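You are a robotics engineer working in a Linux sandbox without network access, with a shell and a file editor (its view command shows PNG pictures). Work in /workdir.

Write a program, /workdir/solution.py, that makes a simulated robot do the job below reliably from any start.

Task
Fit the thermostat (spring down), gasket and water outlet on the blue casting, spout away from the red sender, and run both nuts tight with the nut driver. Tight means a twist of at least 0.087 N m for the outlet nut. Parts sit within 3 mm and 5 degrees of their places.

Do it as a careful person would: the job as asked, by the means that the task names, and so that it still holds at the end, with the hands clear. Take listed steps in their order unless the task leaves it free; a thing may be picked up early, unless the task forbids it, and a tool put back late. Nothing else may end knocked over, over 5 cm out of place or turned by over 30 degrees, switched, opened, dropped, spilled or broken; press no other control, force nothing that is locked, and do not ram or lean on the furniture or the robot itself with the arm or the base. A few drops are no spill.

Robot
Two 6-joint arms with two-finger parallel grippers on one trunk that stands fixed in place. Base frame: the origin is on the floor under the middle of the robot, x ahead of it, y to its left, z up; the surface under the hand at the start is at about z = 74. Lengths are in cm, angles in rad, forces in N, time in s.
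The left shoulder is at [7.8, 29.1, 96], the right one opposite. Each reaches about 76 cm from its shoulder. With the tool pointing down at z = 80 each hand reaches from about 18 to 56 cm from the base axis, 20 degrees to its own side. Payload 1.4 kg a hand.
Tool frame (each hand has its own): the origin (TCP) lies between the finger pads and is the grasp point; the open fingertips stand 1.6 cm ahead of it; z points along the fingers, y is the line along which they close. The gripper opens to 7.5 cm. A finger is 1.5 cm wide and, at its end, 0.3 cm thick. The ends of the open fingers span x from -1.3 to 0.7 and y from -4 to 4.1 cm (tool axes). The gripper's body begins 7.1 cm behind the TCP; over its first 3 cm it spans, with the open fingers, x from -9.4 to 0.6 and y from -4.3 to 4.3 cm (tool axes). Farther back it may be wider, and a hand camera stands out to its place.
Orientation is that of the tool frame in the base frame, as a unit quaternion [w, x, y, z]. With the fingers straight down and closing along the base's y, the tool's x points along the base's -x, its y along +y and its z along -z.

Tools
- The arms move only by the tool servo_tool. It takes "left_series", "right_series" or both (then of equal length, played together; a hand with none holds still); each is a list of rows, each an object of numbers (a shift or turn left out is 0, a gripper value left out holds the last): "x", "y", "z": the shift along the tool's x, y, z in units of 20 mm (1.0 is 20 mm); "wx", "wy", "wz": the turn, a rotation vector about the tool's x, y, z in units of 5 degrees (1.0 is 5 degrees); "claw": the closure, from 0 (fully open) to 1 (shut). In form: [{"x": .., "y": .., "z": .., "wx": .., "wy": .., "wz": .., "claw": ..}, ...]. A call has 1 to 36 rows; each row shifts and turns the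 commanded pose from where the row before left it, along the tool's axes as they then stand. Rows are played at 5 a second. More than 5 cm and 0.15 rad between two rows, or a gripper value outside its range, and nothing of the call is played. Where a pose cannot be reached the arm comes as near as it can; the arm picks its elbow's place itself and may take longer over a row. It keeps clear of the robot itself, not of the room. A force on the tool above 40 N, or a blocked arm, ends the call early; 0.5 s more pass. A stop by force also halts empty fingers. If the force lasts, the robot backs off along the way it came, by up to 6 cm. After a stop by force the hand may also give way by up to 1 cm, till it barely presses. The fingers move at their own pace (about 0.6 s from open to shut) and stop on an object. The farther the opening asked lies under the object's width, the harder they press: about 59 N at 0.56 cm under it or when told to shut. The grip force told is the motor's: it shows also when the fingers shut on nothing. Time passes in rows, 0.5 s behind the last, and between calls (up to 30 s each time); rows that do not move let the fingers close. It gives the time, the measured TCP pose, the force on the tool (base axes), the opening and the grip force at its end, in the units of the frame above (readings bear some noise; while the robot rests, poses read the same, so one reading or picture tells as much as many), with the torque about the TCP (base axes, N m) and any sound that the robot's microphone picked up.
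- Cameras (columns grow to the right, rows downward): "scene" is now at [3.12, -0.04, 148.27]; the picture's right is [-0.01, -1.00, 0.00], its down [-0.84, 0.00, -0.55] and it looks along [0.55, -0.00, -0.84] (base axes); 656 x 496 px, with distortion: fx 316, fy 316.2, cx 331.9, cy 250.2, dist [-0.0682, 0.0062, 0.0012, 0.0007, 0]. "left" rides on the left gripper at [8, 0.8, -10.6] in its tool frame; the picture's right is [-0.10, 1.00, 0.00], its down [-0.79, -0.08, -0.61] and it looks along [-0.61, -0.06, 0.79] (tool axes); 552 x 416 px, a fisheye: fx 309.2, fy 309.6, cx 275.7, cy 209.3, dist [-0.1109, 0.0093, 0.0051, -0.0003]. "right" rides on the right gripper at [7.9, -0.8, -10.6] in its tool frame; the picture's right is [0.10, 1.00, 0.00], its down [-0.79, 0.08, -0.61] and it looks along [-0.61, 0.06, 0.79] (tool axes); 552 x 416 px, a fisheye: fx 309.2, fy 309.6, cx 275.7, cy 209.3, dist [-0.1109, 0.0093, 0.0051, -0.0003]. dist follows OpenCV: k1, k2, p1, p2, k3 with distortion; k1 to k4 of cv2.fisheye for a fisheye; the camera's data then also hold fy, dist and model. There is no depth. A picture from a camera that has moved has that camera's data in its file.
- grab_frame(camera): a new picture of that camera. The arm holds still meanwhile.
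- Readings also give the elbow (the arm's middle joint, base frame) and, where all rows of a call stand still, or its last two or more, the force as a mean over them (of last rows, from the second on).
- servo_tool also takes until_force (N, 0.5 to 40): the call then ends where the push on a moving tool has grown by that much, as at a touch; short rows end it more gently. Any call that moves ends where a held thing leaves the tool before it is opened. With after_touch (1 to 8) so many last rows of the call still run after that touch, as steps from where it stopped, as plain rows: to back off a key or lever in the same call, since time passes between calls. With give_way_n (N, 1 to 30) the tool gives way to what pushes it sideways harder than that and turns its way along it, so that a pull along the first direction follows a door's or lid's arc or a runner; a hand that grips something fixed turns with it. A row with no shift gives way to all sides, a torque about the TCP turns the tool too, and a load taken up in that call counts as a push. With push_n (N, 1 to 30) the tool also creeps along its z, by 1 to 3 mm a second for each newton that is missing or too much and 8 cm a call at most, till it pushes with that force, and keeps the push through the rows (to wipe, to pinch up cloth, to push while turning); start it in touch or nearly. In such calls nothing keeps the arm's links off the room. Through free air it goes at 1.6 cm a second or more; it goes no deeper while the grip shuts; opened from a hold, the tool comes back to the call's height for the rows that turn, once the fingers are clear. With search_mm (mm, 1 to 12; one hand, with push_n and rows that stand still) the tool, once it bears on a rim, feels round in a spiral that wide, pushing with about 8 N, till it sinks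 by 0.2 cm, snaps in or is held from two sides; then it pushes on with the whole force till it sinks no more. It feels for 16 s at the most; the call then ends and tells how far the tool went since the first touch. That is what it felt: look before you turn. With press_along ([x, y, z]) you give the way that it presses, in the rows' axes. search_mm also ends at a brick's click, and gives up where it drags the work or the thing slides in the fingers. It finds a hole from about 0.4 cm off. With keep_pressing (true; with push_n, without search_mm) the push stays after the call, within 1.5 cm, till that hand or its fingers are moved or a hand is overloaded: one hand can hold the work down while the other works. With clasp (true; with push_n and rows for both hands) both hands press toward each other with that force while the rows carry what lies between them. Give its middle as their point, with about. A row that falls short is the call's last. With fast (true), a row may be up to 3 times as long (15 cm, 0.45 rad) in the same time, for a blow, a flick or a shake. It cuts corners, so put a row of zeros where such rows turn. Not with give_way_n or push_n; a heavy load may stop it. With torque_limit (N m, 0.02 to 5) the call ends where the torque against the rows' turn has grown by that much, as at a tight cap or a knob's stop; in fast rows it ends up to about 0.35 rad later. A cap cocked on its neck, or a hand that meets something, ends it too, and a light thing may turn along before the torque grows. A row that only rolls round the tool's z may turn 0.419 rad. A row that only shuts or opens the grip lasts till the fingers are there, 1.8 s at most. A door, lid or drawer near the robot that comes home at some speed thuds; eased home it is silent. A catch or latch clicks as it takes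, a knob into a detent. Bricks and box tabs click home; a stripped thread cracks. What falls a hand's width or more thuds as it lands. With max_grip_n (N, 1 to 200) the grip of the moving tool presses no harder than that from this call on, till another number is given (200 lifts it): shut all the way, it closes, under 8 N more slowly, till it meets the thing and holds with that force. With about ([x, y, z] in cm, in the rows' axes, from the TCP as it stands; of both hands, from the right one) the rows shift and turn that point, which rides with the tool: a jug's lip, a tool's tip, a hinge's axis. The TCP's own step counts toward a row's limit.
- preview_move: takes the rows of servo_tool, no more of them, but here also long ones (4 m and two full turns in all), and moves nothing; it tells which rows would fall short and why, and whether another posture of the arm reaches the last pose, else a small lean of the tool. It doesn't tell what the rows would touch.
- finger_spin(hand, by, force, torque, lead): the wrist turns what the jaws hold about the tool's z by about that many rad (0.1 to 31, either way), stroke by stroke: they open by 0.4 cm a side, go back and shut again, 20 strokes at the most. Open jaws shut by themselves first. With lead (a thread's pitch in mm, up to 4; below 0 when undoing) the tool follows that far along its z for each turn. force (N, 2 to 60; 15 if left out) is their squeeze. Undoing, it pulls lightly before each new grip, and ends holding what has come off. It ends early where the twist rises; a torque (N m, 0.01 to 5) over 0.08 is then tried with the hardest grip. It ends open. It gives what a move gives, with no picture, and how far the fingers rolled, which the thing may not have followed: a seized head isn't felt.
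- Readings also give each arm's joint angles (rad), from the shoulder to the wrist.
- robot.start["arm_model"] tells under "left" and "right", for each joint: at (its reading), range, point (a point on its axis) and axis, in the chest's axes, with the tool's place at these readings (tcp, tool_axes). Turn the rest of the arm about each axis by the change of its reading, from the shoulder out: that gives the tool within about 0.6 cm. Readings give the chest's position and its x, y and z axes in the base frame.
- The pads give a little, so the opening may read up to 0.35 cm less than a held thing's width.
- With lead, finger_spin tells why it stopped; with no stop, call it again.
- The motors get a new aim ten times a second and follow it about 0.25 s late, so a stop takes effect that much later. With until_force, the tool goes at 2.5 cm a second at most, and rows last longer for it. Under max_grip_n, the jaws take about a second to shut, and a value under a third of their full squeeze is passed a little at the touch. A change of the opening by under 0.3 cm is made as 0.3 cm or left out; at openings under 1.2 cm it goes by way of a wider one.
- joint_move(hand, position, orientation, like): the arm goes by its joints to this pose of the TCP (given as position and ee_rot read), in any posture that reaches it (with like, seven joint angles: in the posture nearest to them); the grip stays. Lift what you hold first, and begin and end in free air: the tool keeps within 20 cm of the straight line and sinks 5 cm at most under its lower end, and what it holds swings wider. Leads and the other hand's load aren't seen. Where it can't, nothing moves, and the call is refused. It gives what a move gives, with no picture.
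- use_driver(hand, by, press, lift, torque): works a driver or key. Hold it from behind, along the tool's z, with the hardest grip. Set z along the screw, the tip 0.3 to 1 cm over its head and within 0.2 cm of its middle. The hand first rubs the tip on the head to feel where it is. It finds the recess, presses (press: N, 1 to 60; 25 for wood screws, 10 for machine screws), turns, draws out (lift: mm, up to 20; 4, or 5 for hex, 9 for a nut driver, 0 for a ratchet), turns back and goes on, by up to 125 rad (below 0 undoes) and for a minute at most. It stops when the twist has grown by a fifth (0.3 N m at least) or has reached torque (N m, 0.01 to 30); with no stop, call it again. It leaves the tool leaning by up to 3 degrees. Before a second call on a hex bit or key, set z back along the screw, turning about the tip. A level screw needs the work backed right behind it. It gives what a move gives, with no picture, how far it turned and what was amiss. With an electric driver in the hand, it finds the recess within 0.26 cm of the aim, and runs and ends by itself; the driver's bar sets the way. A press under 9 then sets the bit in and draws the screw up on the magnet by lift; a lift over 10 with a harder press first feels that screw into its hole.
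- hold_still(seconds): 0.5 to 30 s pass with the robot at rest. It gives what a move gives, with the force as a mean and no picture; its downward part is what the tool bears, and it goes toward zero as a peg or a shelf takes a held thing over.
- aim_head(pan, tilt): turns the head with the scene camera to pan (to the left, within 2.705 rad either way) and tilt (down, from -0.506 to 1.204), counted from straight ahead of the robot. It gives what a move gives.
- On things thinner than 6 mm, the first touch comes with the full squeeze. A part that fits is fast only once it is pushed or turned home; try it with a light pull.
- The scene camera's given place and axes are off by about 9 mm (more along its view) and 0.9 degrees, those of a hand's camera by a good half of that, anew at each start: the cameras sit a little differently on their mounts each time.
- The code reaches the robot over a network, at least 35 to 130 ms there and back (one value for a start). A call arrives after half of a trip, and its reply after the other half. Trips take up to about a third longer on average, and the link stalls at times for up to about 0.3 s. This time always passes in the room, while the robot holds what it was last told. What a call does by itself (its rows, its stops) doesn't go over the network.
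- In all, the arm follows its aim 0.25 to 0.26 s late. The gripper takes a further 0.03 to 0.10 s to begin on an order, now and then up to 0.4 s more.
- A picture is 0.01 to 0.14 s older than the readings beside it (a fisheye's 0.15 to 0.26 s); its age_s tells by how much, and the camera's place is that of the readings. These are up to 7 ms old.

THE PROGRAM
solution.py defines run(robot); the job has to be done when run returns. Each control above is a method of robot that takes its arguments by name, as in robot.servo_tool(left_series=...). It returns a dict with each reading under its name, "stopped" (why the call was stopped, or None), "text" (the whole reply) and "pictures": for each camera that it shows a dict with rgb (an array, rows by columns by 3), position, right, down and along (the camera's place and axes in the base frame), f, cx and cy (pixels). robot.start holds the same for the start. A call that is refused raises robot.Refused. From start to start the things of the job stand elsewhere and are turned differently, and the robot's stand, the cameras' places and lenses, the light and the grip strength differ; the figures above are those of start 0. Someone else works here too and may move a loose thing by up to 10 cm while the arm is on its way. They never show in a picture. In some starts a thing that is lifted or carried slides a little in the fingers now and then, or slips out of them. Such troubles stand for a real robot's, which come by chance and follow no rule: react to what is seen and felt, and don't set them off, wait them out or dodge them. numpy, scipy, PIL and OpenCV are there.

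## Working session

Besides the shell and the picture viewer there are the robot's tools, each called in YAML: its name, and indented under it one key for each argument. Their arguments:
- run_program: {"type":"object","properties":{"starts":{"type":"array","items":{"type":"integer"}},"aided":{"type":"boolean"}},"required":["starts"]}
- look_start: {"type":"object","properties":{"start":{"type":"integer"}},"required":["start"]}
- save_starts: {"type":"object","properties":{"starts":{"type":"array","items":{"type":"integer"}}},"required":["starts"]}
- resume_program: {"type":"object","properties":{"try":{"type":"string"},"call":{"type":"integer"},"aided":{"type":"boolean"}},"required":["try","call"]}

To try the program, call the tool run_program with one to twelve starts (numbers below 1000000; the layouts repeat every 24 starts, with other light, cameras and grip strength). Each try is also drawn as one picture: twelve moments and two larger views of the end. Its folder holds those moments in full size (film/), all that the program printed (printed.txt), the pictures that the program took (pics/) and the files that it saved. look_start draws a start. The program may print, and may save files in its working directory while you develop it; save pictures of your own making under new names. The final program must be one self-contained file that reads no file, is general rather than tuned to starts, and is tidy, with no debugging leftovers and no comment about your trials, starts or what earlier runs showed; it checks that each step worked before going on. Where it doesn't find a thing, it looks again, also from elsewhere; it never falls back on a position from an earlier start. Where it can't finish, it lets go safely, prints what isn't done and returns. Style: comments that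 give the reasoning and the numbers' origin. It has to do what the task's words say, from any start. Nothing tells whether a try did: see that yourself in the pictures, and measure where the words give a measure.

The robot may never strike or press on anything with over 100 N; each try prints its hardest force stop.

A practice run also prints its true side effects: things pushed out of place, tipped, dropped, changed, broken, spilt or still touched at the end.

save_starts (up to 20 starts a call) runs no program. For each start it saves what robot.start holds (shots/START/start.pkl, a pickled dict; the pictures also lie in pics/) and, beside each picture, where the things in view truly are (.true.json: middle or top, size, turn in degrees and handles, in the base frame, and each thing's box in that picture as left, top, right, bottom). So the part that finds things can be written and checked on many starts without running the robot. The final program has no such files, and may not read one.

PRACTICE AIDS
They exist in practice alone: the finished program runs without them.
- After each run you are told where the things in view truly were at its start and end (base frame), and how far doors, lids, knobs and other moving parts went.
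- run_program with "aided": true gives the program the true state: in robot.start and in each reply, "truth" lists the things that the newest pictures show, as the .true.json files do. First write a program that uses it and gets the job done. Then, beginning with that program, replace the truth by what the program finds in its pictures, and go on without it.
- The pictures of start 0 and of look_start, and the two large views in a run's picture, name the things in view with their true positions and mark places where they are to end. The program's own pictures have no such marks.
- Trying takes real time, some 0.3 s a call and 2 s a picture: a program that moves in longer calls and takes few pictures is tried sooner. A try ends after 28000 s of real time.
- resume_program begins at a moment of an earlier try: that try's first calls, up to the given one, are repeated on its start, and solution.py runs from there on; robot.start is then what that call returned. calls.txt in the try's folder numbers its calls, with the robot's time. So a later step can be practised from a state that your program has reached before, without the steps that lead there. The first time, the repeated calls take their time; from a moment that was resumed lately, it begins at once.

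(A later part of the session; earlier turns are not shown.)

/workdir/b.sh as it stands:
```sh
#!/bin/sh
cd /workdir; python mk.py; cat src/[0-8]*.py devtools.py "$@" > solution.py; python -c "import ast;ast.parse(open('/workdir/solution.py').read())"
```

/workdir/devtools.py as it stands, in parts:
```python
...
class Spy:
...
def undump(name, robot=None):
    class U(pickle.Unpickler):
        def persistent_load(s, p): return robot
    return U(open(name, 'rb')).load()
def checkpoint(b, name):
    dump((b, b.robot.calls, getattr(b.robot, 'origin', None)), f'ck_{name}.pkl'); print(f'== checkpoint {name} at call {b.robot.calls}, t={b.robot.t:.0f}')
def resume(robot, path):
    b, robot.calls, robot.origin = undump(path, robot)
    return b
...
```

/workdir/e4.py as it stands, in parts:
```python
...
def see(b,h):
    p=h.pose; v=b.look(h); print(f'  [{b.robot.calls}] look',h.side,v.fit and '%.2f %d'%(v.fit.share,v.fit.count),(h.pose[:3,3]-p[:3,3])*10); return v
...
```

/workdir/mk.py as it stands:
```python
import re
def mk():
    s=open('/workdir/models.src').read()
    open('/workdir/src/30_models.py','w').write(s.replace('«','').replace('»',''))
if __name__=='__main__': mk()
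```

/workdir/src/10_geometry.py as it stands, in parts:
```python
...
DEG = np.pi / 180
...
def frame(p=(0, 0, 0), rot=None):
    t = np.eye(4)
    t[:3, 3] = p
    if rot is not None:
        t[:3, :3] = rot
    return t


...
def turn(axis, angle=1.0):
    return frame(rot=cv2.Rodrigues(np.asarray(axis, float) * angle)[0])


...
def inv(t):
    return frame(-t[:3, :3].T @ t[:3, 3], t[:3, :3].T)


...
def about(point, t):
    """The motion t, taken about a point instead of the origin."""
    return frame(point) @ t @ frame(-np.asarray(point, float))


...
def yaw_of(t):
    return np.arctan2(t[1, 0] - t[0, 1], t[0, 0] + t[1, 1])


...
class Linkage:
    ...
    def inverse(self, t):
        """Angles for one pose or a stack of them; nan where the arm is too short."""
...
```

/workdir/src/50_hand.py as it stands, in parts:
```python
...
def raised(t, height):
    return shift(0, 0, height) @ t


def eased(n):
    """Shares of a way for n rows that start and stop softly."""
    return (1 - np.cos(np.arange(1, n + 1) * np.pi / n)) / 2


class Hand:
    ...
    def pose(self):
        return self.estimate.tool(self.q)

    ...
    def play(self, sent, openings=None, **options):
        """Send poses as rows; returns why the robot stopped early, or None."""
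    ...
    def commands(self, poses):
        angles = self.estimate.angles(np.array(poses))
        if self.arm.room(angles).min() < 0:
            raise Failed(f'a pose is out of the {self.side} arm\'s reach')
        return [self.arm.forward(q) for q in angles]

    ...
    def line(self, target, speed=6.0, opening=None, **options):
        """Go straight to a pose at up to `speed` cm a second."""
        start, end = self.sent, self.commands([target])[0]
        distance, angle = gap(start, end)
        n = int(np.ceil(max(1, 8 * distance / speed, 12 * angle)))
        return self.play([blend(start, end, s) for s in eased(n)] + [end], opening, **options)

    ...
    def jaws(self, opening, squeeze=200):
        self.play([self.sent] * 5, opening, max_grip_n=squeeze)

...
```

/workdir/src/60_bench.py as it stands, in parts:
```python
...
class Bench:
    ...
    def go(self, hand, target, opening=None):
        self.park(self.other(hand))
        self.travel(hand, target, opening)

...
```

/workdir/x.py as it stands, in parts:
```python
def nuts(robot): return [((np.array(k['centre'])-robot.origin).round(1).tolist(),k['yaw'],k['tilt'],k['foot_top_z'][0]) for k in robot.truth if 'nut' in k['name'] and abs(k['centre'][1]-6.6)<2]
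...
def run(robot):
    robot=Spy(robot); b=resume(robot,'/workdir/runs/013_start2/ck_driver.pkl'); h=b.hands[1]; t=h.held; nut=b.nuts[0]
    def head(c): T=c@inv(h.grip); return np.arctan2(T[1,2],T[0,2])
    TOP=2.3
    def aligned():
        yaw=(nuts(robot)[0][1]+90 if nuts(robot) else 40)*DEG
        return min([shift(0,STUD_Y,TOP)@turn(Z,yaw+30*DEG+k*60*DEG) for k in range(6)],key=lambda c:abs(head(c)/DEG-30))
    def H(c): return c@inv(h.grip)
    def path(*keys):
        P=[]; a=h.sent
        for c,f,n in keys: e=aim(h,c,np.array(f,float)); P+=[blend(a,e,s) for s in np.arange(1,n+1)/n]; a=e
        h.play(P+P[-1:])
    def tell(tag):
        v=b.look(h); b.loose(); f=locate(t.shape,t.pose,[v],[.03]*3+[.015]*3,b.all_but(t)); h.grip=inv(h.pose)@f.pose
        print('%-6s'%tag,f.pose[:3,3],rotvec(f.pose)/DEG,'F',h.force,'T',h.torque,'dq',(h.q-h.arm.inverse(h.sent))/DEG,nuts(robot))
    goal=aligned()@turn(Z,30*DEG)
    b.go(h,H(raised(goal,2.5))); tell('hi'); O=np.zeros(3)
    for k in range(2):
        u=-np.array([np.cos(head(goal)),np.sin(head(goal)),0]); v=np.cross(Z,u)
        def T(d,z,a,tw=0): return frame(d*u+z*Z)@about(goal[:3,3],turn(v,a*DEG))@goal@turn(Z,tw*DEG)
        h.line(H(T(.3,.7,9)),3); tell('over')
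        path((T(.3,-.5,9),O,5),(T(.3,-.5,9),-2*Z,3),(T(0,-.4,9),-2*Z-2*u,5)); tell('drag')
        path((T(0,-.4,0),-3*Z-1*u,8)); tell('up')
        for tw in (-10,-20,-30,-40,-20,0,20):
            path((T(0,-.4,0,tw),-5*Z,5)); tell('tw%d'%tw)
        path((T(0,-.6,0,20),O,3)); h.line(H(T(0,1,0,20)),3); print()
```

```bash
cd /workdir; cat runs/019*/printed.txt | cut -c1-260
```

```text
hi     [-0.16  4.36  4.73] [-0.7  0.1 40. ] F [-0.4  1.   1.6] T [-0.05  0.05 -0.07] dq [-0.01 -0.59  0.09  0.94 -0.07 -0.28] [([0.0, 4.6, 1.9], -50.0, 0, 82.4), ([-0.1, 4.4, 9.7], -52.0, 1, 85.8)]
over   [-0.61  4.13  2.68] [ 2.95 -7.43 39.69] F [ 3.9  3.2 -1.5] T [-0.08  0.05 -0.01] dq [ 0.14 -0.04 -0.1   1.14 -0.26 -0.11] [([0.0, 4.6, 1.9], -50.0, 0, 82.4), ([-1.0, 3.8, 7.6], -52.0, 7, 83.5)]
drag   [-0.03  4.63  2.14] [ 3.13 -8.87 39.92] F [-2.2 -2.1  0.1] T [-0.05 -0.02 -0.02] dq [ 0.01 -0.54  0.38 -0.08  0.1  -0.11] [([0.0, 4.6, 1.9], -50.0, 0, 82.4), ([-0.5, 4.1, 7.0], -52.0, 8, 82.9)]
up     [0.01 4.66 2.01] [-0.09 -0.72 40.13] F [-4.3 -2.6  0.4] T [ 0.11 -0.22 -0.01] dq [-0.03 -0.65  0.38 -1.51 -0.   -0.05] [([0.0, 4.6, 1.9], -50.0, 0, 82.4), ([0.0, 4.6, 6.9], -52.0, 0, 83.0)]
tw-10  [-0.08  4.68  1.85] [ 0.43  0.03 30.4 ] F [-2.5 -3.6  0.2] T [ 0.17 -0.2   0.07] dq [-0.01 -0.74  0.28 -3.55  0.75  0.08] [([0.0, 4.6, 1.9], -60.0, 0, 82.4), ([0.1, 4.6, 6.8], -62.0, 1, 82.8)]
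tw-20  [-0.15  4.67  1.57] [ 0.74  0.44 20.21] F [2.2 1.3 0.5] T [ 0.11 -0.24 -0.01] dq [ 0.04 -0.5   0.01 -3.27  0.13 -0.24] [([0.0, 4.6, 1.9], -70.0, 0, 82.4), ([0.1, 4.6, 6.6], -72.0, 1, 82.6)]
tw-30  [-0.17  4.73  1.57] [ 0.75  0.38 10.21] F [-0.5 -5.1 -1.6] T [ 0.16 -0.28  0.07] dq [-0.08 -0.47  0.04 -2.83  0.33 -0.55] [([0.0, 4.6, 1.9], -80.0, 0, 82.4), ([0.1, 4.6, 6.6], -82.0, 1, 82.6)]
tw-40  [-0.19  4.74  1.55] [ 0.57  0.3  -0.04] F [-1.9 -5.4 -0.4] T [ 0.13 -0.18  0.05] dq [ 0.   -0.65  0.6  -3.07 -0.02 -0.34] [([0.0, 4.6, 1.9], -90.0, 0, 82.4), ([0.1, 4.6, 6.6], -92.0, 1, 82.6)]
tw-20  [-0.18  4.67  1.44] [ 0.34  0.35 19.46] F [ 6.3  6.2 -0.5] T [ 0.1  -0.15 -0.09] dq [ 0.07 -0.2  -0.17 -2.89 -0.67 -0.8 ] [([0.0, 4.6, 1.9], -73.0, 0, 82.4), ([0.1, 4.6, 6.4], -72.0, 1, 82.5)]
tw0    [-0.1   4.61  1.52] [-0.36 -0.49 39.72] F [ 8.6  5.7 -2.3] T [ 0.2  -0.29 -0.05] dq [ 0.08 -0.39  0.48 -4.18 -0.6  -0.25] [([0.0, 4.6, 1.9], -53.0, 0, 82.4), ([0.0, 4.6, 6.4], -52.0, 0, 82.5)]
tw20   [-0.04  4.53  1.92] [-0.04 -0.24 59.98] F [-3.8 -0.3 -1.2] T [ 0.16 -0.25 -0.1 ] dq [-0.01 -0.78  0.52 -3.72 -0.26  0.08] [([0.0, 4.6, 1.9], -33.0, 0, 82.4), ([0.0, 4.6, 6.8], -32.0, 0, 82.9)]

over   [-0.57  3.9   2.48] [ 2.67 -7.45 39.9 ] F [ 3.9  2.9 -1.4] T [-0.05  0.04  0.05] dq [-0.03 -0.23  0.3   0.97  0.39 -0.04] [([0.0, 4.6, 1.9], -33.0, 0, 82.4), ([-1.0, 3.5, 7.3], -52.0, 7, 83.3)]
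drag   [-0.05  4.56  2.21] [ 2.7  -8.94 39.84] F [-2.7 -2.6  1.4] T [-0.03  0.05  0.04] dq [ 0.07 -0.68  0.42 -0.03 -0.18  0.01] [([0.0, 4.6, 1.9], -33.0, 0, 82.4), ([-0.6, 4.1, 7.1], -52.0, 9, 83.0)]
up     [-0.03  4.58  2.24] [-0.35 -0.87 39.94] F [-5.8 -3.9  2.9] T [-0.05  0.    0.  ] dq [ 0.23 -0.93  0.58 -1.5  -0.45  0.24] [([0.0, 4.6, 1.9], -33.0, 0, 82.4), ([0.0, 4.6, 7.1], -52.0, 0, 83.2)]
tw-10  [-0.05  4.58  2.24] [-0.07 -0.7  30.45] F [-4.5 -4.9  6. ] T [0.   0.08 0.07] dq [ 0.15 -1.19  0.31 -3.35 -0.1   0.35] [([0.0, 4.6, 1.9], -41.0, 0, 82.4), ([0.0, 4.6, 7.1], -61.0, 0, 83.2)]
tw-20  [-0.05  4.6   2.25] [-0.02 -0.66 20.69] F [-6.3 -5.   6.4] T [-0.02  0.06  0.07] dq [ 0.14 -1.2   0.23 -3.26 -0.44  0.51] [([0.0, 4.6, 1.9], -51.0, 0, 82.4), ([0.0, 4.6, 7.1], -72.0, 0, 83.2)]
tw-30  [-0.06  4.62  2.24] [-0.03 -0.16 10.47] F [-5.  -5.6  5.7] T [0.03 0.05 0.05] dq [ 0.09 -1.21  0.32 -3.06 -0.51  0.5 ] [([0.0, 4.6, 1.9], -60.0, 0, 82.4), ([0.0, 4.6, 7.1], -82.0, 0, 83.2)]
tw-40  [-0.05  4.63  2.23] [-0.03 -0.29  0.08] F [-1.5 -1.8  7.9] T [0.01 0.13 0.09] dq [ 0.23 -1.32  0.54 -2.95 -0.9   0.5 ] [([0.0, 4.6, 1.9], -70.0, 0, 82.4), ([0.0, 4.6, 7.1], -92.0, 0, 83.2)]
tw-20  [-0.04  4.61  2.22] [-0.05 -0.82 19.29] F [-3.3 -1.3  6.5] T [-0.01  0.06 -0.07] dq [ 0.28 -1.04  0.08 -3.13 -1.46 -0.35] [([0.0, 4.6, 1.9], -52.0, 0, 82.4), ([0.0, 4.6, 7.1], -73.0, 0, 83.2)]
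tw0    [-0.02  4.59  2.21] [-0.08 -0.71 39.43] F [-2.4 -0.3  7.5] T [-0.16  0.14 -0.14] dq [ 0.18 -1.33  0.75 -4.25 -0.71 -0.22] [([0.0, 4.6, 1.9], -34.0, 0, 82.4), ([0.0, 4.6, 7.1], -53.0, 0, 83.2)]
tw20   [-0.03  4.55  1.79] [-0.13 -1.   59.84] F [-3.3 -1.3 -0.9] T [ 0.21 -0.24 -0.07] dq [ 0.02 -1.14  1.22 -4.66 -0.38  0.14] [([0.0, 4.6, 1.9], -33.0, 0, 82.4), ([0.0, 4.6, 6.7], -33.0, 1, 82.8)]
```

```bash
cd /workdir && python - <<'EOF'
s=open('x.py').read()
i=s.index("    goal=aligned()@turn")
s=s[:i]+'''    goal=aligned()@turn(Z,30*DEG)
    b.go(h,H(raised(goal,2.5))); tell('hi'); O=np.zeros(3)
    u=-np.array([np.cos(head(goal)),np.sin(head(goal)),0]); v=np.cross(Z,u)
    def T(d,z,a,tw=0): return frame(d*u+z*Z)@about(goal[:3,3],turn(v,a*DEG))@goal@turn(Z,tw*DEG)
    h.line(H(T(.3,.7,9)),3); tell('over')
    path((T(.3,-.5,9),O,5),(T(.3,-.5,9),-2*Z,3),(T(0,-.4,9),-2*Z-2*u,5)); tell('drag')
    path((T(0,-.4,0),-3*Z-1*u,8),(T(0,-.7,0,-10),-3*Z,5),(T(0,-1.2,0,-25),-2*Z,5),(T(0,-1.3,0,-25),O,3)); tell('in')
    h.jaws(4.6); print(nuts(robot)); see(b,h); print(nuts(robot))
    b.goal=goal
    checkpoint(b,'standing')
    def arc(a0,a1,z,n): return h.commands([H(T(0,z,0,a0+(a1-a0)*s)) for s in eased(n)])
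    z=-1.2
    for k in range(14):
        back=arc(-25,35,z,12); fwd=arc(35,-25,z,12)
        h.play([h.sent]*3+back+back[-1:]*5+fwd+fwd[-1:]*2,[4.6]*16+[0]*18,max_grip_n=200)
        print(k,h.opening,end=' '); tell('stroke')
        z=max(-1.45,(h.pose@h.grip)[2,3]-TOP-.05) if 0 else z
    checkpoint(b,'strokes')
'''
open('x.py','w').write(s)
EOF
./b.sh e4.py x.py
```

```text
(no output)
```

resume_program:
  try: "013_start2"
  call: 126
  aided: true

```text
start 2: the program ran to its end; ended at 352 s after 38 calls; force stops 0; side effects: th driver is still touched; picture: runs/020_start2/film.png
truly, at the start (base frame, cm): brass wax thermostat middle [35.2, -0.1, 75.8], turned 169.0 degrees; outlet gasket middle [56.0, 24.0, 76.4], turned -90.0 degrees; water outlet middle [59.9, -16.4, 79.2], turned -99.0 degrees; outlet nut middle [37.6, 5.0, 74.4], turned 54.0 degrees; outlet nut middle [40.8, -15.0, 75.9], turned 28.0 degrees; stubby nut driver middle [46.0, -27.0, 80.4], turned -90.0 degrees; water jacket casting middle [48.7, 3.0, 79.0], turned -90.0 degrees; thermostat parts board middle [54.5, 2.0, 76.2], turned -90.0 degrees
truly, at the end (base frame, cm): outlet gasket middle [49.6, 2.0, 81.1], turned -90.0 degrees; water outlet middle [50.9, 2.0, 84.9], turned -89.0 degrees; outlet nut middle [49.5, 6.6, 82.6], turned 177.0 degrees; stubby nut driver middle [49.5, 6.6, 87.2], turned 174.0 degrees; water jacket casting middle [48.7, 3.0, 79.0], turned -90.0 degrees; thermostat parts board middle [54.5, 2.0, 76.2], turned -90.0 degrees; thermostat leaflet middle [81.0, 2.0, 87.3], turned -90.0 degrees
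 4.7, 6.4], 168.0, 1, 82.5)]
2 2.69 stroke [0.09 4.71 1.68] [ 0.29 -1.51 15.7 ] F [-5.  -6.1  0.9] T [0.07 0.02 0.08] dq [-0.03 -0.64  0.38 -0.59  0.75  0.37] [([0.0, 4.6, 1.8], 112.0, 0, 82.4), ([0.0, 4.6, 6.4], 109.0, 0, 82.5)]
3 2.69 stroke [0.25 4.83 1.61] [-0.61 -0.15 15.33] F [-4.5 -4.6  0.2] T [0.05 0.02 0.08] dq [ 0.   -0.5   0.02 -0.58  0.55  0.24] [([0.0, 4.6, 1.8], 54.0, 0, 82.4), ([0.0, 4.7, 6.4], 51.0, 1, 82.4)]
4 2.7 stroke [0.28 4.78 1.59] [ 0.03  0.03 15.05] F [3.3 2.3 2.7] T [-0.05  0.26  0.08] dq [-0.12 -0.38 -0.12 -0.43  0.34  0.29] [([0.0, 4.6, 1.8], -5.0, 0, 82.3), ([0.0, 4.6, 6.3], -8.0, 0, 82.4)]
5 2.7 stroke [0.27 4.69 1.57] [ 0.56 -1.24 15.43] F [-4.7 -5.7  0.1] T [ 0.09 -0.02  0.09] dq [-0.13 -0.59  0.31 -0.81  0.4   0.37] [([0.0, 4.6, 1.8], -67.0, 0, 82.3), ([0.0, 4.5, 6.3], -69.0, 1, 82.4)]
6 2.69 stroke [0.28 4.71 1.62] [ 0.85 -2.44 15.48] F [-3.2 -6.2 -0.1] T [ 0.07 -0.06  0.06] dq [-0.14 -0.46 -0.   -0.48  0.28  0.5 ] [([0.0, 4.6, 1.8], -126.0, 0, 82.3), ([0.0, 4.6, 6.3], -129.0, 1, 82.4)]
7 2.69 stroke [0.26 4.79 1.45] [ 0.83 -2.36 15.85] F [-0.2 -1.4  0.6] T [-0.03 -0.02  0.08] dq [-0.23 -0.3  -0.25 -0.31  0.59  0.36] [([0.0, 4.6, 1.7], 176.0, 0, 82.3), ([0.0, 4.6, 6.3], 172.0, 0, 82.4)]
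8 2.65 stroke [0.18 4.77 1.61] [ 0.39 -1.61 15.71] F [-6.  -6.4  1.4] T [0.04 0.03 0.09] dq [-0.07 -0.27 -0.38 -0.04  0.44  0.54] [([0.0, 4.6, 1.7], 116.0, 0, 82.3), ([0.0, 4.6, 6.3], 113.0, 0, 82.4)]
9 2.62 stroke [0.27 4.86 1.43] [ 0.85 -3.07 15.39] F [-4.3 -5.3 -0.8] T [ 0.13 -0.14  0.08] dq [-0.03 -0.39 -0.   -0.73  0.28  0.25] [([0.0, 4.6, 1.7], 56.0, 0, 82.3), ([0.0, 4.7, 6.3], 53.0, 1, 82.3)]
10 2.53 stroke [0.25 4.83 1.42] [ 0.35 -2.47 15.23] F [-4.4 -5.  -0.4] T [ 0.12 -0.07  0.07] dq [-0.13 -0.38 -0.01 -0.62  0.54 -0.03] [([0.0, 4.6, 1.7], -5.0, 0, 82.2), ([0.0, 4.7, 6.3], -8.0, 1, 82.3)]
11 2.5 stroke [0.29 4.81 1.59] [ 0.46 -1.92 15.26] F [-5.7 -6.9  0.2] T [ 0.08 -0.06  0.09] dq [-0.06 -0.27 -0.32 -0.32  0.27  0.18] [([0.0, 4.6, 1.7], -63.0, 0, 82.2), ([0.0, 4.6, 6.2], -66.0, 0, 82.3)]
12 2.48 stroke [0.3  4.84 1.64] [-1.1   2.75 15.08] F [-5.4 -6.5 -0.1] T [0.11 0.01 0.09] dq [-0.06 -0.35 -0.24 -0.29  0.46  0.32] [([0.0, 4.6, 1.7], -122.0, 0, 82.2), ([0.0, 4.7, 6.2], -125.0, 1, 82.3)]
13 2.57 stroke [0.31 4.84 1.57] [ 1.   -2.53 15.6 ] F [-1.3 -2.8 -0.4] T [ 0.09 -0.03  0.06] dq [-0.07 -0.21 -0.31 -0.54  0.4   0.2 ] [([0.0, 4.6, 1.6], 177.0, 0, 82.2), ([0.0, 4.6, 6.2], 174.0, 1, 82.3)]
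== checkpoint strokes at call 164, t=352
```

```bash
cd /workdir; cat runs/020*/printed.txt | cut -c1-260
```

```text
hi     [-0.24  4.38  4.67] [-0.53  0.54 40.04] F [-0.1  0.7  1.6] T [-0.03  0.08 -0.02] dq [ 0.17 -0.53  0.01  1.11 -0.16 -0.43] [([0.0, 4.6, 1.9], -50.0, 0, 82.4), ([-0.1, 4.4, 9.6], -52.0, 1, 85.7)]
over   [-0.63  4.15  2.58] [ 2.71 -7.55 40.09] F [ 3.7  2.8 -2. ] T [-0.08  0.04 -0.01] dq [ 0.01 -0.11  0.29  0.79  0.17 -0.02] [([0.0, 4.6, 1.9], -50.0, 0, 82.4), ([-1.1, 3.7, 7.5], -52.0, 7, 83.4)]
drag   [-0.05  4.63  2.22] [ 3.13 -8.8  40.06] F [-4.4 -4.  -0.5] T [ 0.   -0.09 -0.01] dq [-0.06 -0.59  0.16  0.29  0.2   0.01] [([0.0, 4.6, 1.9], -50.0, 0, 82.4), ([-0.6, 4.1, 7.1], -52.0, 8, 83.0)]
in     [-0.11  4.71  1.42] [ 0.19  0.15 15.16] F [-5.6 -5.3  2.4] T [0.1  0.02 0.09] dq [ 0.04 -0.34 -0.68  1.08  0.38  0.06] [([0.0, 4.6, 1.9], -74.0, 0, 82.4), ([0.1, 4.6, 6.4], -77.0, 1, 82.5)]
[([0.0, 4.6, 1.9], -74.0, 0, 82.4), ([0.1, 4.6, 6.4], -77.0, 1, 82.5)]
  [136] look right 0.65 560 [-1.26 -0.21 -0.23]
[([0.0, 4.6, 1.9], -74.0, 0, 82.4), ([0.0, 4.6, 6.4], -77.0, 0, 82.5)]
== checkpoint standing at call 136, t=229
0 2.69 stroke [0.1  4.85 1.68] [ 0.91 -1.42 15.32] F [-4.4 -5.1  0.8] T [ 0.07 -0.01  0.08] dq [-0.11 -0.62 -0.09 -0.04  0.98  0.19] [([0.0, 4.6, 1.9], -132.0, 0, 82.4), ([0.0, 4.6, 6.4], -135.0, 0, 82.5)]
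1 2.69 stroke [0.08 4.83 1.69] [ 0.34 -1.53 15.15] F [-5.  -5.4  1.7] T [0.11 0.07 0.05] dq [-0.08 -0.57 -0.03 -0.25  0.67  0.35] [([0.0, 4.6, 1.8], 170.0, 0, 82.4), ([0.0, 4.7, 6.4], 168.0, 1, 82.5)]
2 2.69 stroke [0.09 4.71 1.68] [ 0.29 -1.51 15.7 ] F [-5.  -6.1  0.9] T [0.07 0.02 0.08] dq [-0.03 -0.64  0.38 -0.59  0.75  0.37] [([0.0, 4.6, 1.8], 112.0, 0, 82.4), ([0.0, 4.6, 6.4], 109.0, 0, 82.5)]
3 2.69 stroke [0.25 4.83 1.61] [-0.61 -0.15 15.33] F [-4.5 -4.6  0.2] T [0.05 0.02 0.08] dq [ 0.   -0.5   0.02 -0.58  0.55  0.24] [([0.0, 4.6, 1.8], 54.0, 0, 82.4), ([0.0, 4.7, 6.4], 51.0, 1, 82.4)]
4 2.7 stroke [0.28 4.78 1.59] [ 0.03  0.03 15.05] F [3.3 2.3 2.7] T [-0.05  0.26  0.08] dq [-0.12 -0.38 -0.12 -0.43  0.34  0.29] [([0.0, 4.6, 1.8], -5.0, 0, 82.3), ([0.0, 4.6, 6.3], -8.0, 0, 82.4)]
5 2.7 stroke [0.27 4.69 1.57] [ 0.56 -1.24 15.43] F [-4.7 -5.7  0.1] T [ 0.09 -0.02  0.09] dq [-0.13 -0.59  0.31 -0.81  0.4   0.37] [([0.0, 4.6, 1.8], -67.0, 0, 82.3), ([0.0, 4.5, 6.3], -69.0, 1, 82.4)]
6 2.69 stroke [0.28 4.71 1.62] [ 0.85 -2.44 15.48] F [-3.2 -6.2 -0.1] T [ 0.07 -0.06  0.06] dq [-0.14 -0.46 -0.   -0.48  0.28  0.5 ] [([0.0, 4.6, 1.8], -126.0, 0, 82.3), ([0.0, 4.6, 6.3], -129.0, 1, 82.4)]
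7 2.69 stroke [0.26 4.79 1.45] [ 0.83 -2.36 15.85] F [-0.2 -1.4  0.6] T [-0.03 -0.02  0.08] dq [-0.23 -0.3  -0.25 -0.31  0.59  0.36] [([0.0, 4.6, 1.7], 176.0, 0, 82.3), ([0.0, 4.6, 6.3], 172.0, 0, 82.4)]
8 2.65 stroke [0.18 4.77 1.61] [ 0.39 -1.61 15.71] F [-6.  -6.4  1.4] T [0.04 0.03 0.09] dq [-0.07 -0.27 -0.38 -0.04  0.44  0.54] [([0.0, 4.6, 1.7], 116.0, 0, 82.3), ([0.0, 4.6, 6.3], 113.0, 0, 82.4)]
9 2.62 stroke [0.27 4.86 1.43] [ 0.85 -3.07 15.39] F [-4.3 -5.3 -0.8] T [ 0.13 -0.14  0.08] dq [-0.03 -0.39 -0.   -0.73  0.28  0.25] [([0.0, 4.6, 1.7], 56.0, 0, 82.3), ([0.0, 4.7, 6.3], 53.0, 1, 82.3)]
10 2.53 stroke [0.25 4.83 1.42] [ 0.35 -2.47 15.23] F [-4.4 -5.  -0.4] T [ 0.12 -0.07  0.07] dq [-0.13 -0.38 -0.01 -0.62  0.54 -0.03] [([0.0, 4.6, 1.7], -5.0, 0, 82.2), ([0.0, 4.7, 6.3], -8.0, 1, 82.3)]
11 2.5 stroke [0.29 4.81 1.59] [ 0.46 -1.92 15.26] F [-5.7 -6.9  0.2] T [ 0.08 -0.06  0.09] dq [-0.06 -0.27 -0.32 -0.32  0.27  0.18] [([0.0, 4.6, 1.7], -63.0, 0, 82.2), ([0.0, 4.6, 6.2], -66.0, 0, 82.3)]
12 2.48 stroke [0.3  4.84 1.64] [-1.1   2.75 15.08] F [-5.4 -6.5 -0.1] T [0.11 0.01 0.09] dq [-0.06 -0.35 -0.24 -0.29  0.46  0.32] [([0.0, 4.6, 1.7], -122.0, 0, 82.2), ([0.0, 4.7, 6.2], -125.0, 1, 82.3)]
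13 2.57 stroke [0.31 4.84 1.57] [ 1.   -2.53 15.6 ] F [-1.3 -2.8 -0.4] T [ 0.09 -0.03  0.06] dq [-0.07 -0.21 -0.31 -0.54  0.4   0.2 ] [([0.0, 4.6, 1.6], 177.0, 0, 82.2), ([0.0, 4.6, 6.2], 174.0, 1, 82.3)]
== checkpoint strokes at call 164, t=352
```

```bash
cd /workdir && cat > x.py <<'EOF'
def nuts(robot): return [((np.array(k['centre'])-robot.origin).round(1).tolist(),k['yaw'],k['tilt'],k['foot_top_z'][0]) for k in robot.truth if 'nut' in k['name'] and abs(k['centre'][1]-6.6)<2]
def run(robot):
    robot=Spy(robot); g0=undump('/workdir/runs/020_start2/ck_standing.pkl',robot)[0].hands[1].grip
    b=resume(robot,'/workdir/runs/020_start2/ck_strokes.pkl'); h=b.hands[1]; goal=b.goal; h.grip=g0
    def H(z,a): return raised(goal,z)@turn(Z,a*DEG)@inv(g0)
    def arc(a0,a1,z,n): return h.commands([H(z,a0+(a1-a0)*s) for s in eased(n)])
    def tell(tag,look=True):
        if look: robot.grab_frame(camera='right')
        print('%-6s'%tag,h.opening,'yaw %.1f'%(yaw_of(h.pose@g0)/DEG),'F',h.force,'T',h.torque,'dq',(h.q-h.arm.inverse(h.sent))/DEG,nuts(robot) if look else '',h.reply['text'].split('head pan')[1][22:])
    z=-1.25
    for k in range(24):
        back=arc(-25,35,z,10); fwd=arc(35,-25,z,10)
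        h.play([h.sent]*3+back+back[-1:]*5+fwd+fwd[-1:]*2,[4.6]*14+[0]*16,max_grip_n=200)
        tell('s%d'%k,k%4==0 or k>14); z-=.015
        if k==14: checkpoint(b,'near')
        if h.torque[2]>.17: break
    checkpoint(b,'seated')
    for k in range(3):
        back=arc(-25,35,z,10); h.play([h.sent]*3+back+back[-1:]*5,[4.6]*14+[0]*4); tell('back')
        for a in range(35,-25,-6):
            f=arc(a,a-6,z,3); h.play(f+f[-1:]*2); tell('a%d'%(a-6))
            if h.reply['stopped']: return
EOF
./b.sh e4.py x.py
```

```text
(no output)
```

resume_program:
  try: "020_start2"
  call: 164
  aided: true

```text
start 2: the program crashed; ended at 352 s after 1 calls; force stops 0; side effects: th driver is still touched; picture: runs/021_start2/film.png
truly, at the start (base frame, cm): brass wax thermostat middle [35.2, -0.1, 75.8], turned 169.0 degrees; outlet gasket middle [56.0, 24.0, 76.4], turned -90.0 degrees; water outlet middle [59.9, -16.4, 79.2], turned -99.0 degrees; outlet nut middle [37.6, 5.0, 74.4], turned 54.0 degrees; outlet nut middle [40.8, -15.0, 75.9], turned 28.0 degrees; stubby nut driver middle [46.0, -27.0, 80.4], turned -90.0 degrees; water jacket casting middle [48.7, 3.0, 79.0], turned -90.0 degrees; thermostat parts board middle [54.5, 2.0, 76.2], turned -90.0 degrees
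truly, at the end (base frame, cm): outlet gasket middle [49.6, 2.0, 81.1], turned -90.0 degrees; water outlet middle [50.9, 2.0, 84.9], turned -89.0 degrees; outlet nut middle [49.5, 6.6, 82.6], turned 177.0 degrees; stubby nut driver middle [49.5, 6.6, 87.2], turned 174.0 degrees; water jacket casting middle [48.7, 3.0, 79.0], turned -90.0 degrees; thermostat parts board middle [54.5, 2.0, 76.2], turned -90.0 degrees; thermostat leaflet middle [81.0, 2.0, 87.3], turned -90.0 degrees
Traceback (most recent call last):
  File "solution.py", line 1152, in run
    h.play([h.sent]*3+back+back[-1:]*5+fwd+fwd[-1:]*2,[4.6]*14+[0]*16,max_grip_n=200)
    ~~~~~~^^^^^^^^^^^^^^^^^^^^^^^^^^^^^^^^^^^^^^^^^^^^^^^^^^^^^^^^^^^^^^^^^^^^^^^^^^^
  File "solution.py", line 786, in play
    self.take(self.robot.servo_tool(**{self.side + '_series': rows[i:i + 36]}, **options))
              ~~~~~~~~~~~~~~~~~~~~~^^^^^^^^^^^^^^^^^^^^^^^^^^^^^^^^^^^^^^^^^^^^^^^^^^^^^^
  File "solution.py", line 1043, in g
    r = f(**k); s.calls += 1
Refused: row 4 steps farther than a row can; nothing moved
```

```bash
cd /workdir; cat runs/021*/printed.txt | cut -c1-260
```

```text
Traceback (most recent call last):
  File "solution.py", line 1152, in run
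    h.play([h.sent]*3+back+back[-1:]*5+fwd+fwd[-1:]*2,[4.6]*14+[0]*16,max_grip_n=200)
    ~~~~~~^^^^^^^^^^^^^^^^^^^^^^^^^^^^^^^^^^^^^^^^^^^^^^^^^^^^^^^^^^^^^^^^^^^^^^^^^^^
  File "solution.py", line 786, in play
    self.take(self.robot.servo_tool(**{self.side + '_series': rows[i:i + 36]}, **options))
              ~~~~~~~~~~~~~~~~~~~~~^^^^^^^^^^^^^^^^^^^^^^^^^^^^^^^^^^^^^^^^^^^^^^^^^^^^^^
  File "solution.py", line 1043, in g
    r = f(**k); s.calls += 1
Refused: row 4 steps farther than a row can; nothing moved
```

```bash
cd /workdir && ls && cat b.sh && wc -l src/*.py models.src devtools.py e4.py x.py && cat src/10_geometry.py
```

```text
b.sh
base0.py
bundle.py
cam.py
dev.py
devtools.py
e2.py
e3.py
e4.py
edge.py
fits.pkl
fits2.pkl
kin.py
mk.py
models.src
mont.py
pics
runs
shots
solution.py
src
start0
t1.py
t10.py
t11.py
t12.py
t13.py
t14.py
t15.py
t16.py
t17.py
t18.py
t2.py
t3.py
t4.py
t5.py
t6.py
t7.py
t8.py
t9.py
tab.py
up.py
v
views.pkl
views2.pkl
views3.pkl
x.py
#!/bin/sh
cd /workdir; python mk.py; cat src/[0-8]*.py devtools.py "$@" > solution.py; python -c "import ast;ast.parse(open('/workdir/solution.py').read())"
  153 src/10_geometry.py
  358 src/20_vision.py
  131 src/30_models.py
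   61 src/40_estimate.py
  169 src/50_hand.py
  159 src/60_bench.py
  131 models.src
   50 devtools.py
   58 e4.py
   22 x.py
 1292 total
import copy

import cv2
import numpy as np
from scipy.spatial import ConvexHull
from scipy.spatial.transform import Rotation

DEG = np.pi / 180
X, Y, Z = np.eye(3)


class Failed(Exception):
    """A step could not be done."""


# ---------------------------------------------------------------- poses (4 x 4 matrices, cm)

def unit(v):
    v = np.asarray(v, float)
    return v / (np.linalg.norm(v, axis=-1, keepdims=True) + 1e-12)


def frame(p=(0, 0, 0), rot=None):
    t = np.eye(4)
    t[:3, 3] = p
    if rot is not None:
        t[:3, :3] = rot
    return t


def shift(x, y, z):
    return frame((x, y, z))


def turn(axis, angle=1.0):
    return frame(rot=cv2.Rodrigues(np.asarray(axis, float) * angle)[0])


def rotvec(t):
    return Rotation.from_matrix(t[:3, :3]).as_rotvec()


def inv(t):
    return frame(-t[:3, :3].T @ t[:3, 3], t[:3, :3].T)


def apply(t, points):
    return np.asarray(points, float) @ t[:3, :3].T + t[:3, 3]


def screw(v):
    """The pose that shifts by v[:3] and turns by the rotation vector v[3:]."""
    return frame(v[:3], cv2.Rodrigues(np.asarray(v[3:], float))[0])


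def unscrew(t):
    return np.r_[t[:3, 3], rotvec(t)]


def about(point, t):
    """The motion t, taken about a point instead of the origin."""
    return frame(point) @ t @ frame(-np.asarray(point, float))


def blend(a, b, s):
    return frame(a[:3, 3] + s * (b[:3, 3] - a[:3, 3]), (a @ turn(rotvec(inv(a) @ b), s))[:3, :3])


def gap(a, b):
    """Distance and angle between two poses."""
    return np.linalg.norm(a[:3, 3] - b[:3, 3]), np.linalg.norm(rotvec(inv(a) @ b))


def wrap(angle, period=2 * np.pi):
    return (angle + period / 2) % period - period / 2


def yaw_of(t):
    return np.arctan2(t[1, 0] - t[0, 1], t[0, 0] + t[1, 1])


def tilt_of(t):
    return np.arccos(np.clip(t[2, 2], -1, 1))


DOWN = np.diag([-1.0, 1.0, -1.0, 1.0])


def tool_pose(point, heading, lean):
    """Fingers down at a point, then leaning so that they point along the heading; the jaws stay level."""
    return frame(point) @ turn(Z, heading) @ turn(Y, -lean) @ DOWN


class Linkage:
    """Closed-form kinematics of one arm. Its angles are: base yaw, shoulder, elbow, wrist pitch, wrist swing, roll."""

    def __init__(self, model, chest):
        used = [0, 1, 3, 4, 5, 6]
        at, limits = np.array(model['at'])[used], np.array(model['range'])[used]
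        points, axes = np.array(model['point'])[used], unit(np.array(model['axis'])[used])
        # Turn the model into the posture with the upper arm upright and the tool down; read the links off there.
        home = np.array([0, 0, 1, 1, 1, 0]) * np.pi / 2
        t = frame(chest)
        for i in range(6):
            step = about(points[i], turn(axes[i], home[i] - at[i]))
            points[i], axes[i] = apply(t, points[i]), t[:3, :3] @ axes[i]
            t = t @ step
        tcp = apply(t, model['tcp'])
        wrist = np.r_[points[5, :2], points[4, 2]]
        self.root = np.r_[points[0, :2], points[1, 2]]
        self.offset = points[1, 0] - points[0, 0]
        self.upper = points[2, 2] - points[1, 2]
        fore = points[3] - points[2]
        self.fore, self.bend = np.hypot(fore[0], fore[2]), np.arctan2(fore[0], fore[2])
        self.drop = points[3, 2] - wrist[2]
        self.wrist = (wrist - tcp) * [-1, 0, -1]
        signs = np.sign((axes * [Z, Y, Y, Y, X, Z]).sum(1))
        self.limits = np.sort((limits - home[:, None]) * signs[:, None], axis=1)
        self.limits[2, 0] = max(self.limits[2, 0], 0.3 - self.bend)      # never a straight elbow

    def joints(self, q):
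        """Shoulder, elbow, forearm's end and wrist."""
        pitch = np.array([q[1], q[1] + q[2] + self.bend, q[1] + q[2] + q[3] + np.pi])
        links = np.array([self.upper, self.fore, self.drop])
        r = self.offset + np.r_[0, np.cumsum(links * np.sin(pitch))]
        return self.root + np.c_[r * np.cos(q[0]), r * np.sin(q[0]), np.r_[0, np.cumsum(links * np.cos(pitch))]]

    def forward(self, q):
        rot = (turn(Z, q[0]) @ turn(Y, q[1] + q[2] + q[3]) @ turn(X, q[4]) @ turn(Z, q[5]) @ DOWN)[:3, :3]
        return frame(self.joints(q)[3] - rot @ self.wrist, rot)

    def inverse(self, t):
        """Angles for one pose or a stack of them; nan where the arm is too short."""
        t = np.asarray(t)
        w = t[..., :3, :3] @ self.wrist + t[..., :3, 3] - self.root
        yaw = np.arctan2(w[..., 1], w[..., 0])
        c, s = np.cos(yaw)[..., None], np.sin(yaw)[..., None]
        m = t[..., :3, :3] * [-1, 1, -1]
        ahead, side, up = c * m[..., 0, :] + s * m[..., 1, :], c * m[..., 1, :] - s * m[..., 0, :], m[..., 2, :]
        pitch = np.arctan2(ahead[..., 2], up[..., 2])
        swing = -np.arcsin(np.clip(side[..., 2], -1, 1))
        roll = np.arctan2(side[..., 0], side[..., 1])
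        r = np.hypot(w[..., 0], w[..., 1]) - self.offset + self.drop * np.sin(pitch)
        h = w[..., 2] + self.drop * np.cos(pitch)
        with np.errstate(invalid='ignore'):
            knee = np.arccos((r * r + h * h - self.upper ** 2 - self.fore ** 2) / (2 * self.upper * self.fore))
        shoulder = np.arctan2(r, h) - np.arctan2(self.fore * np.sin(knee), self.upper + self.fore * np.cos(knee))
        elbow = knee - self.bend
        return np.stack([yaw, shoulder, elbow, pitch - shoulder - elbow, swing, roll], -1)

    def room(self, q):
        """How far (rad) the nearest joint is from its end; negative out of reach."""
        return np.nan_to_num(np.minimum(q - self.limits[:, 0], self.limits[:, 1] - q).min(-1), nan=-1.0)
```

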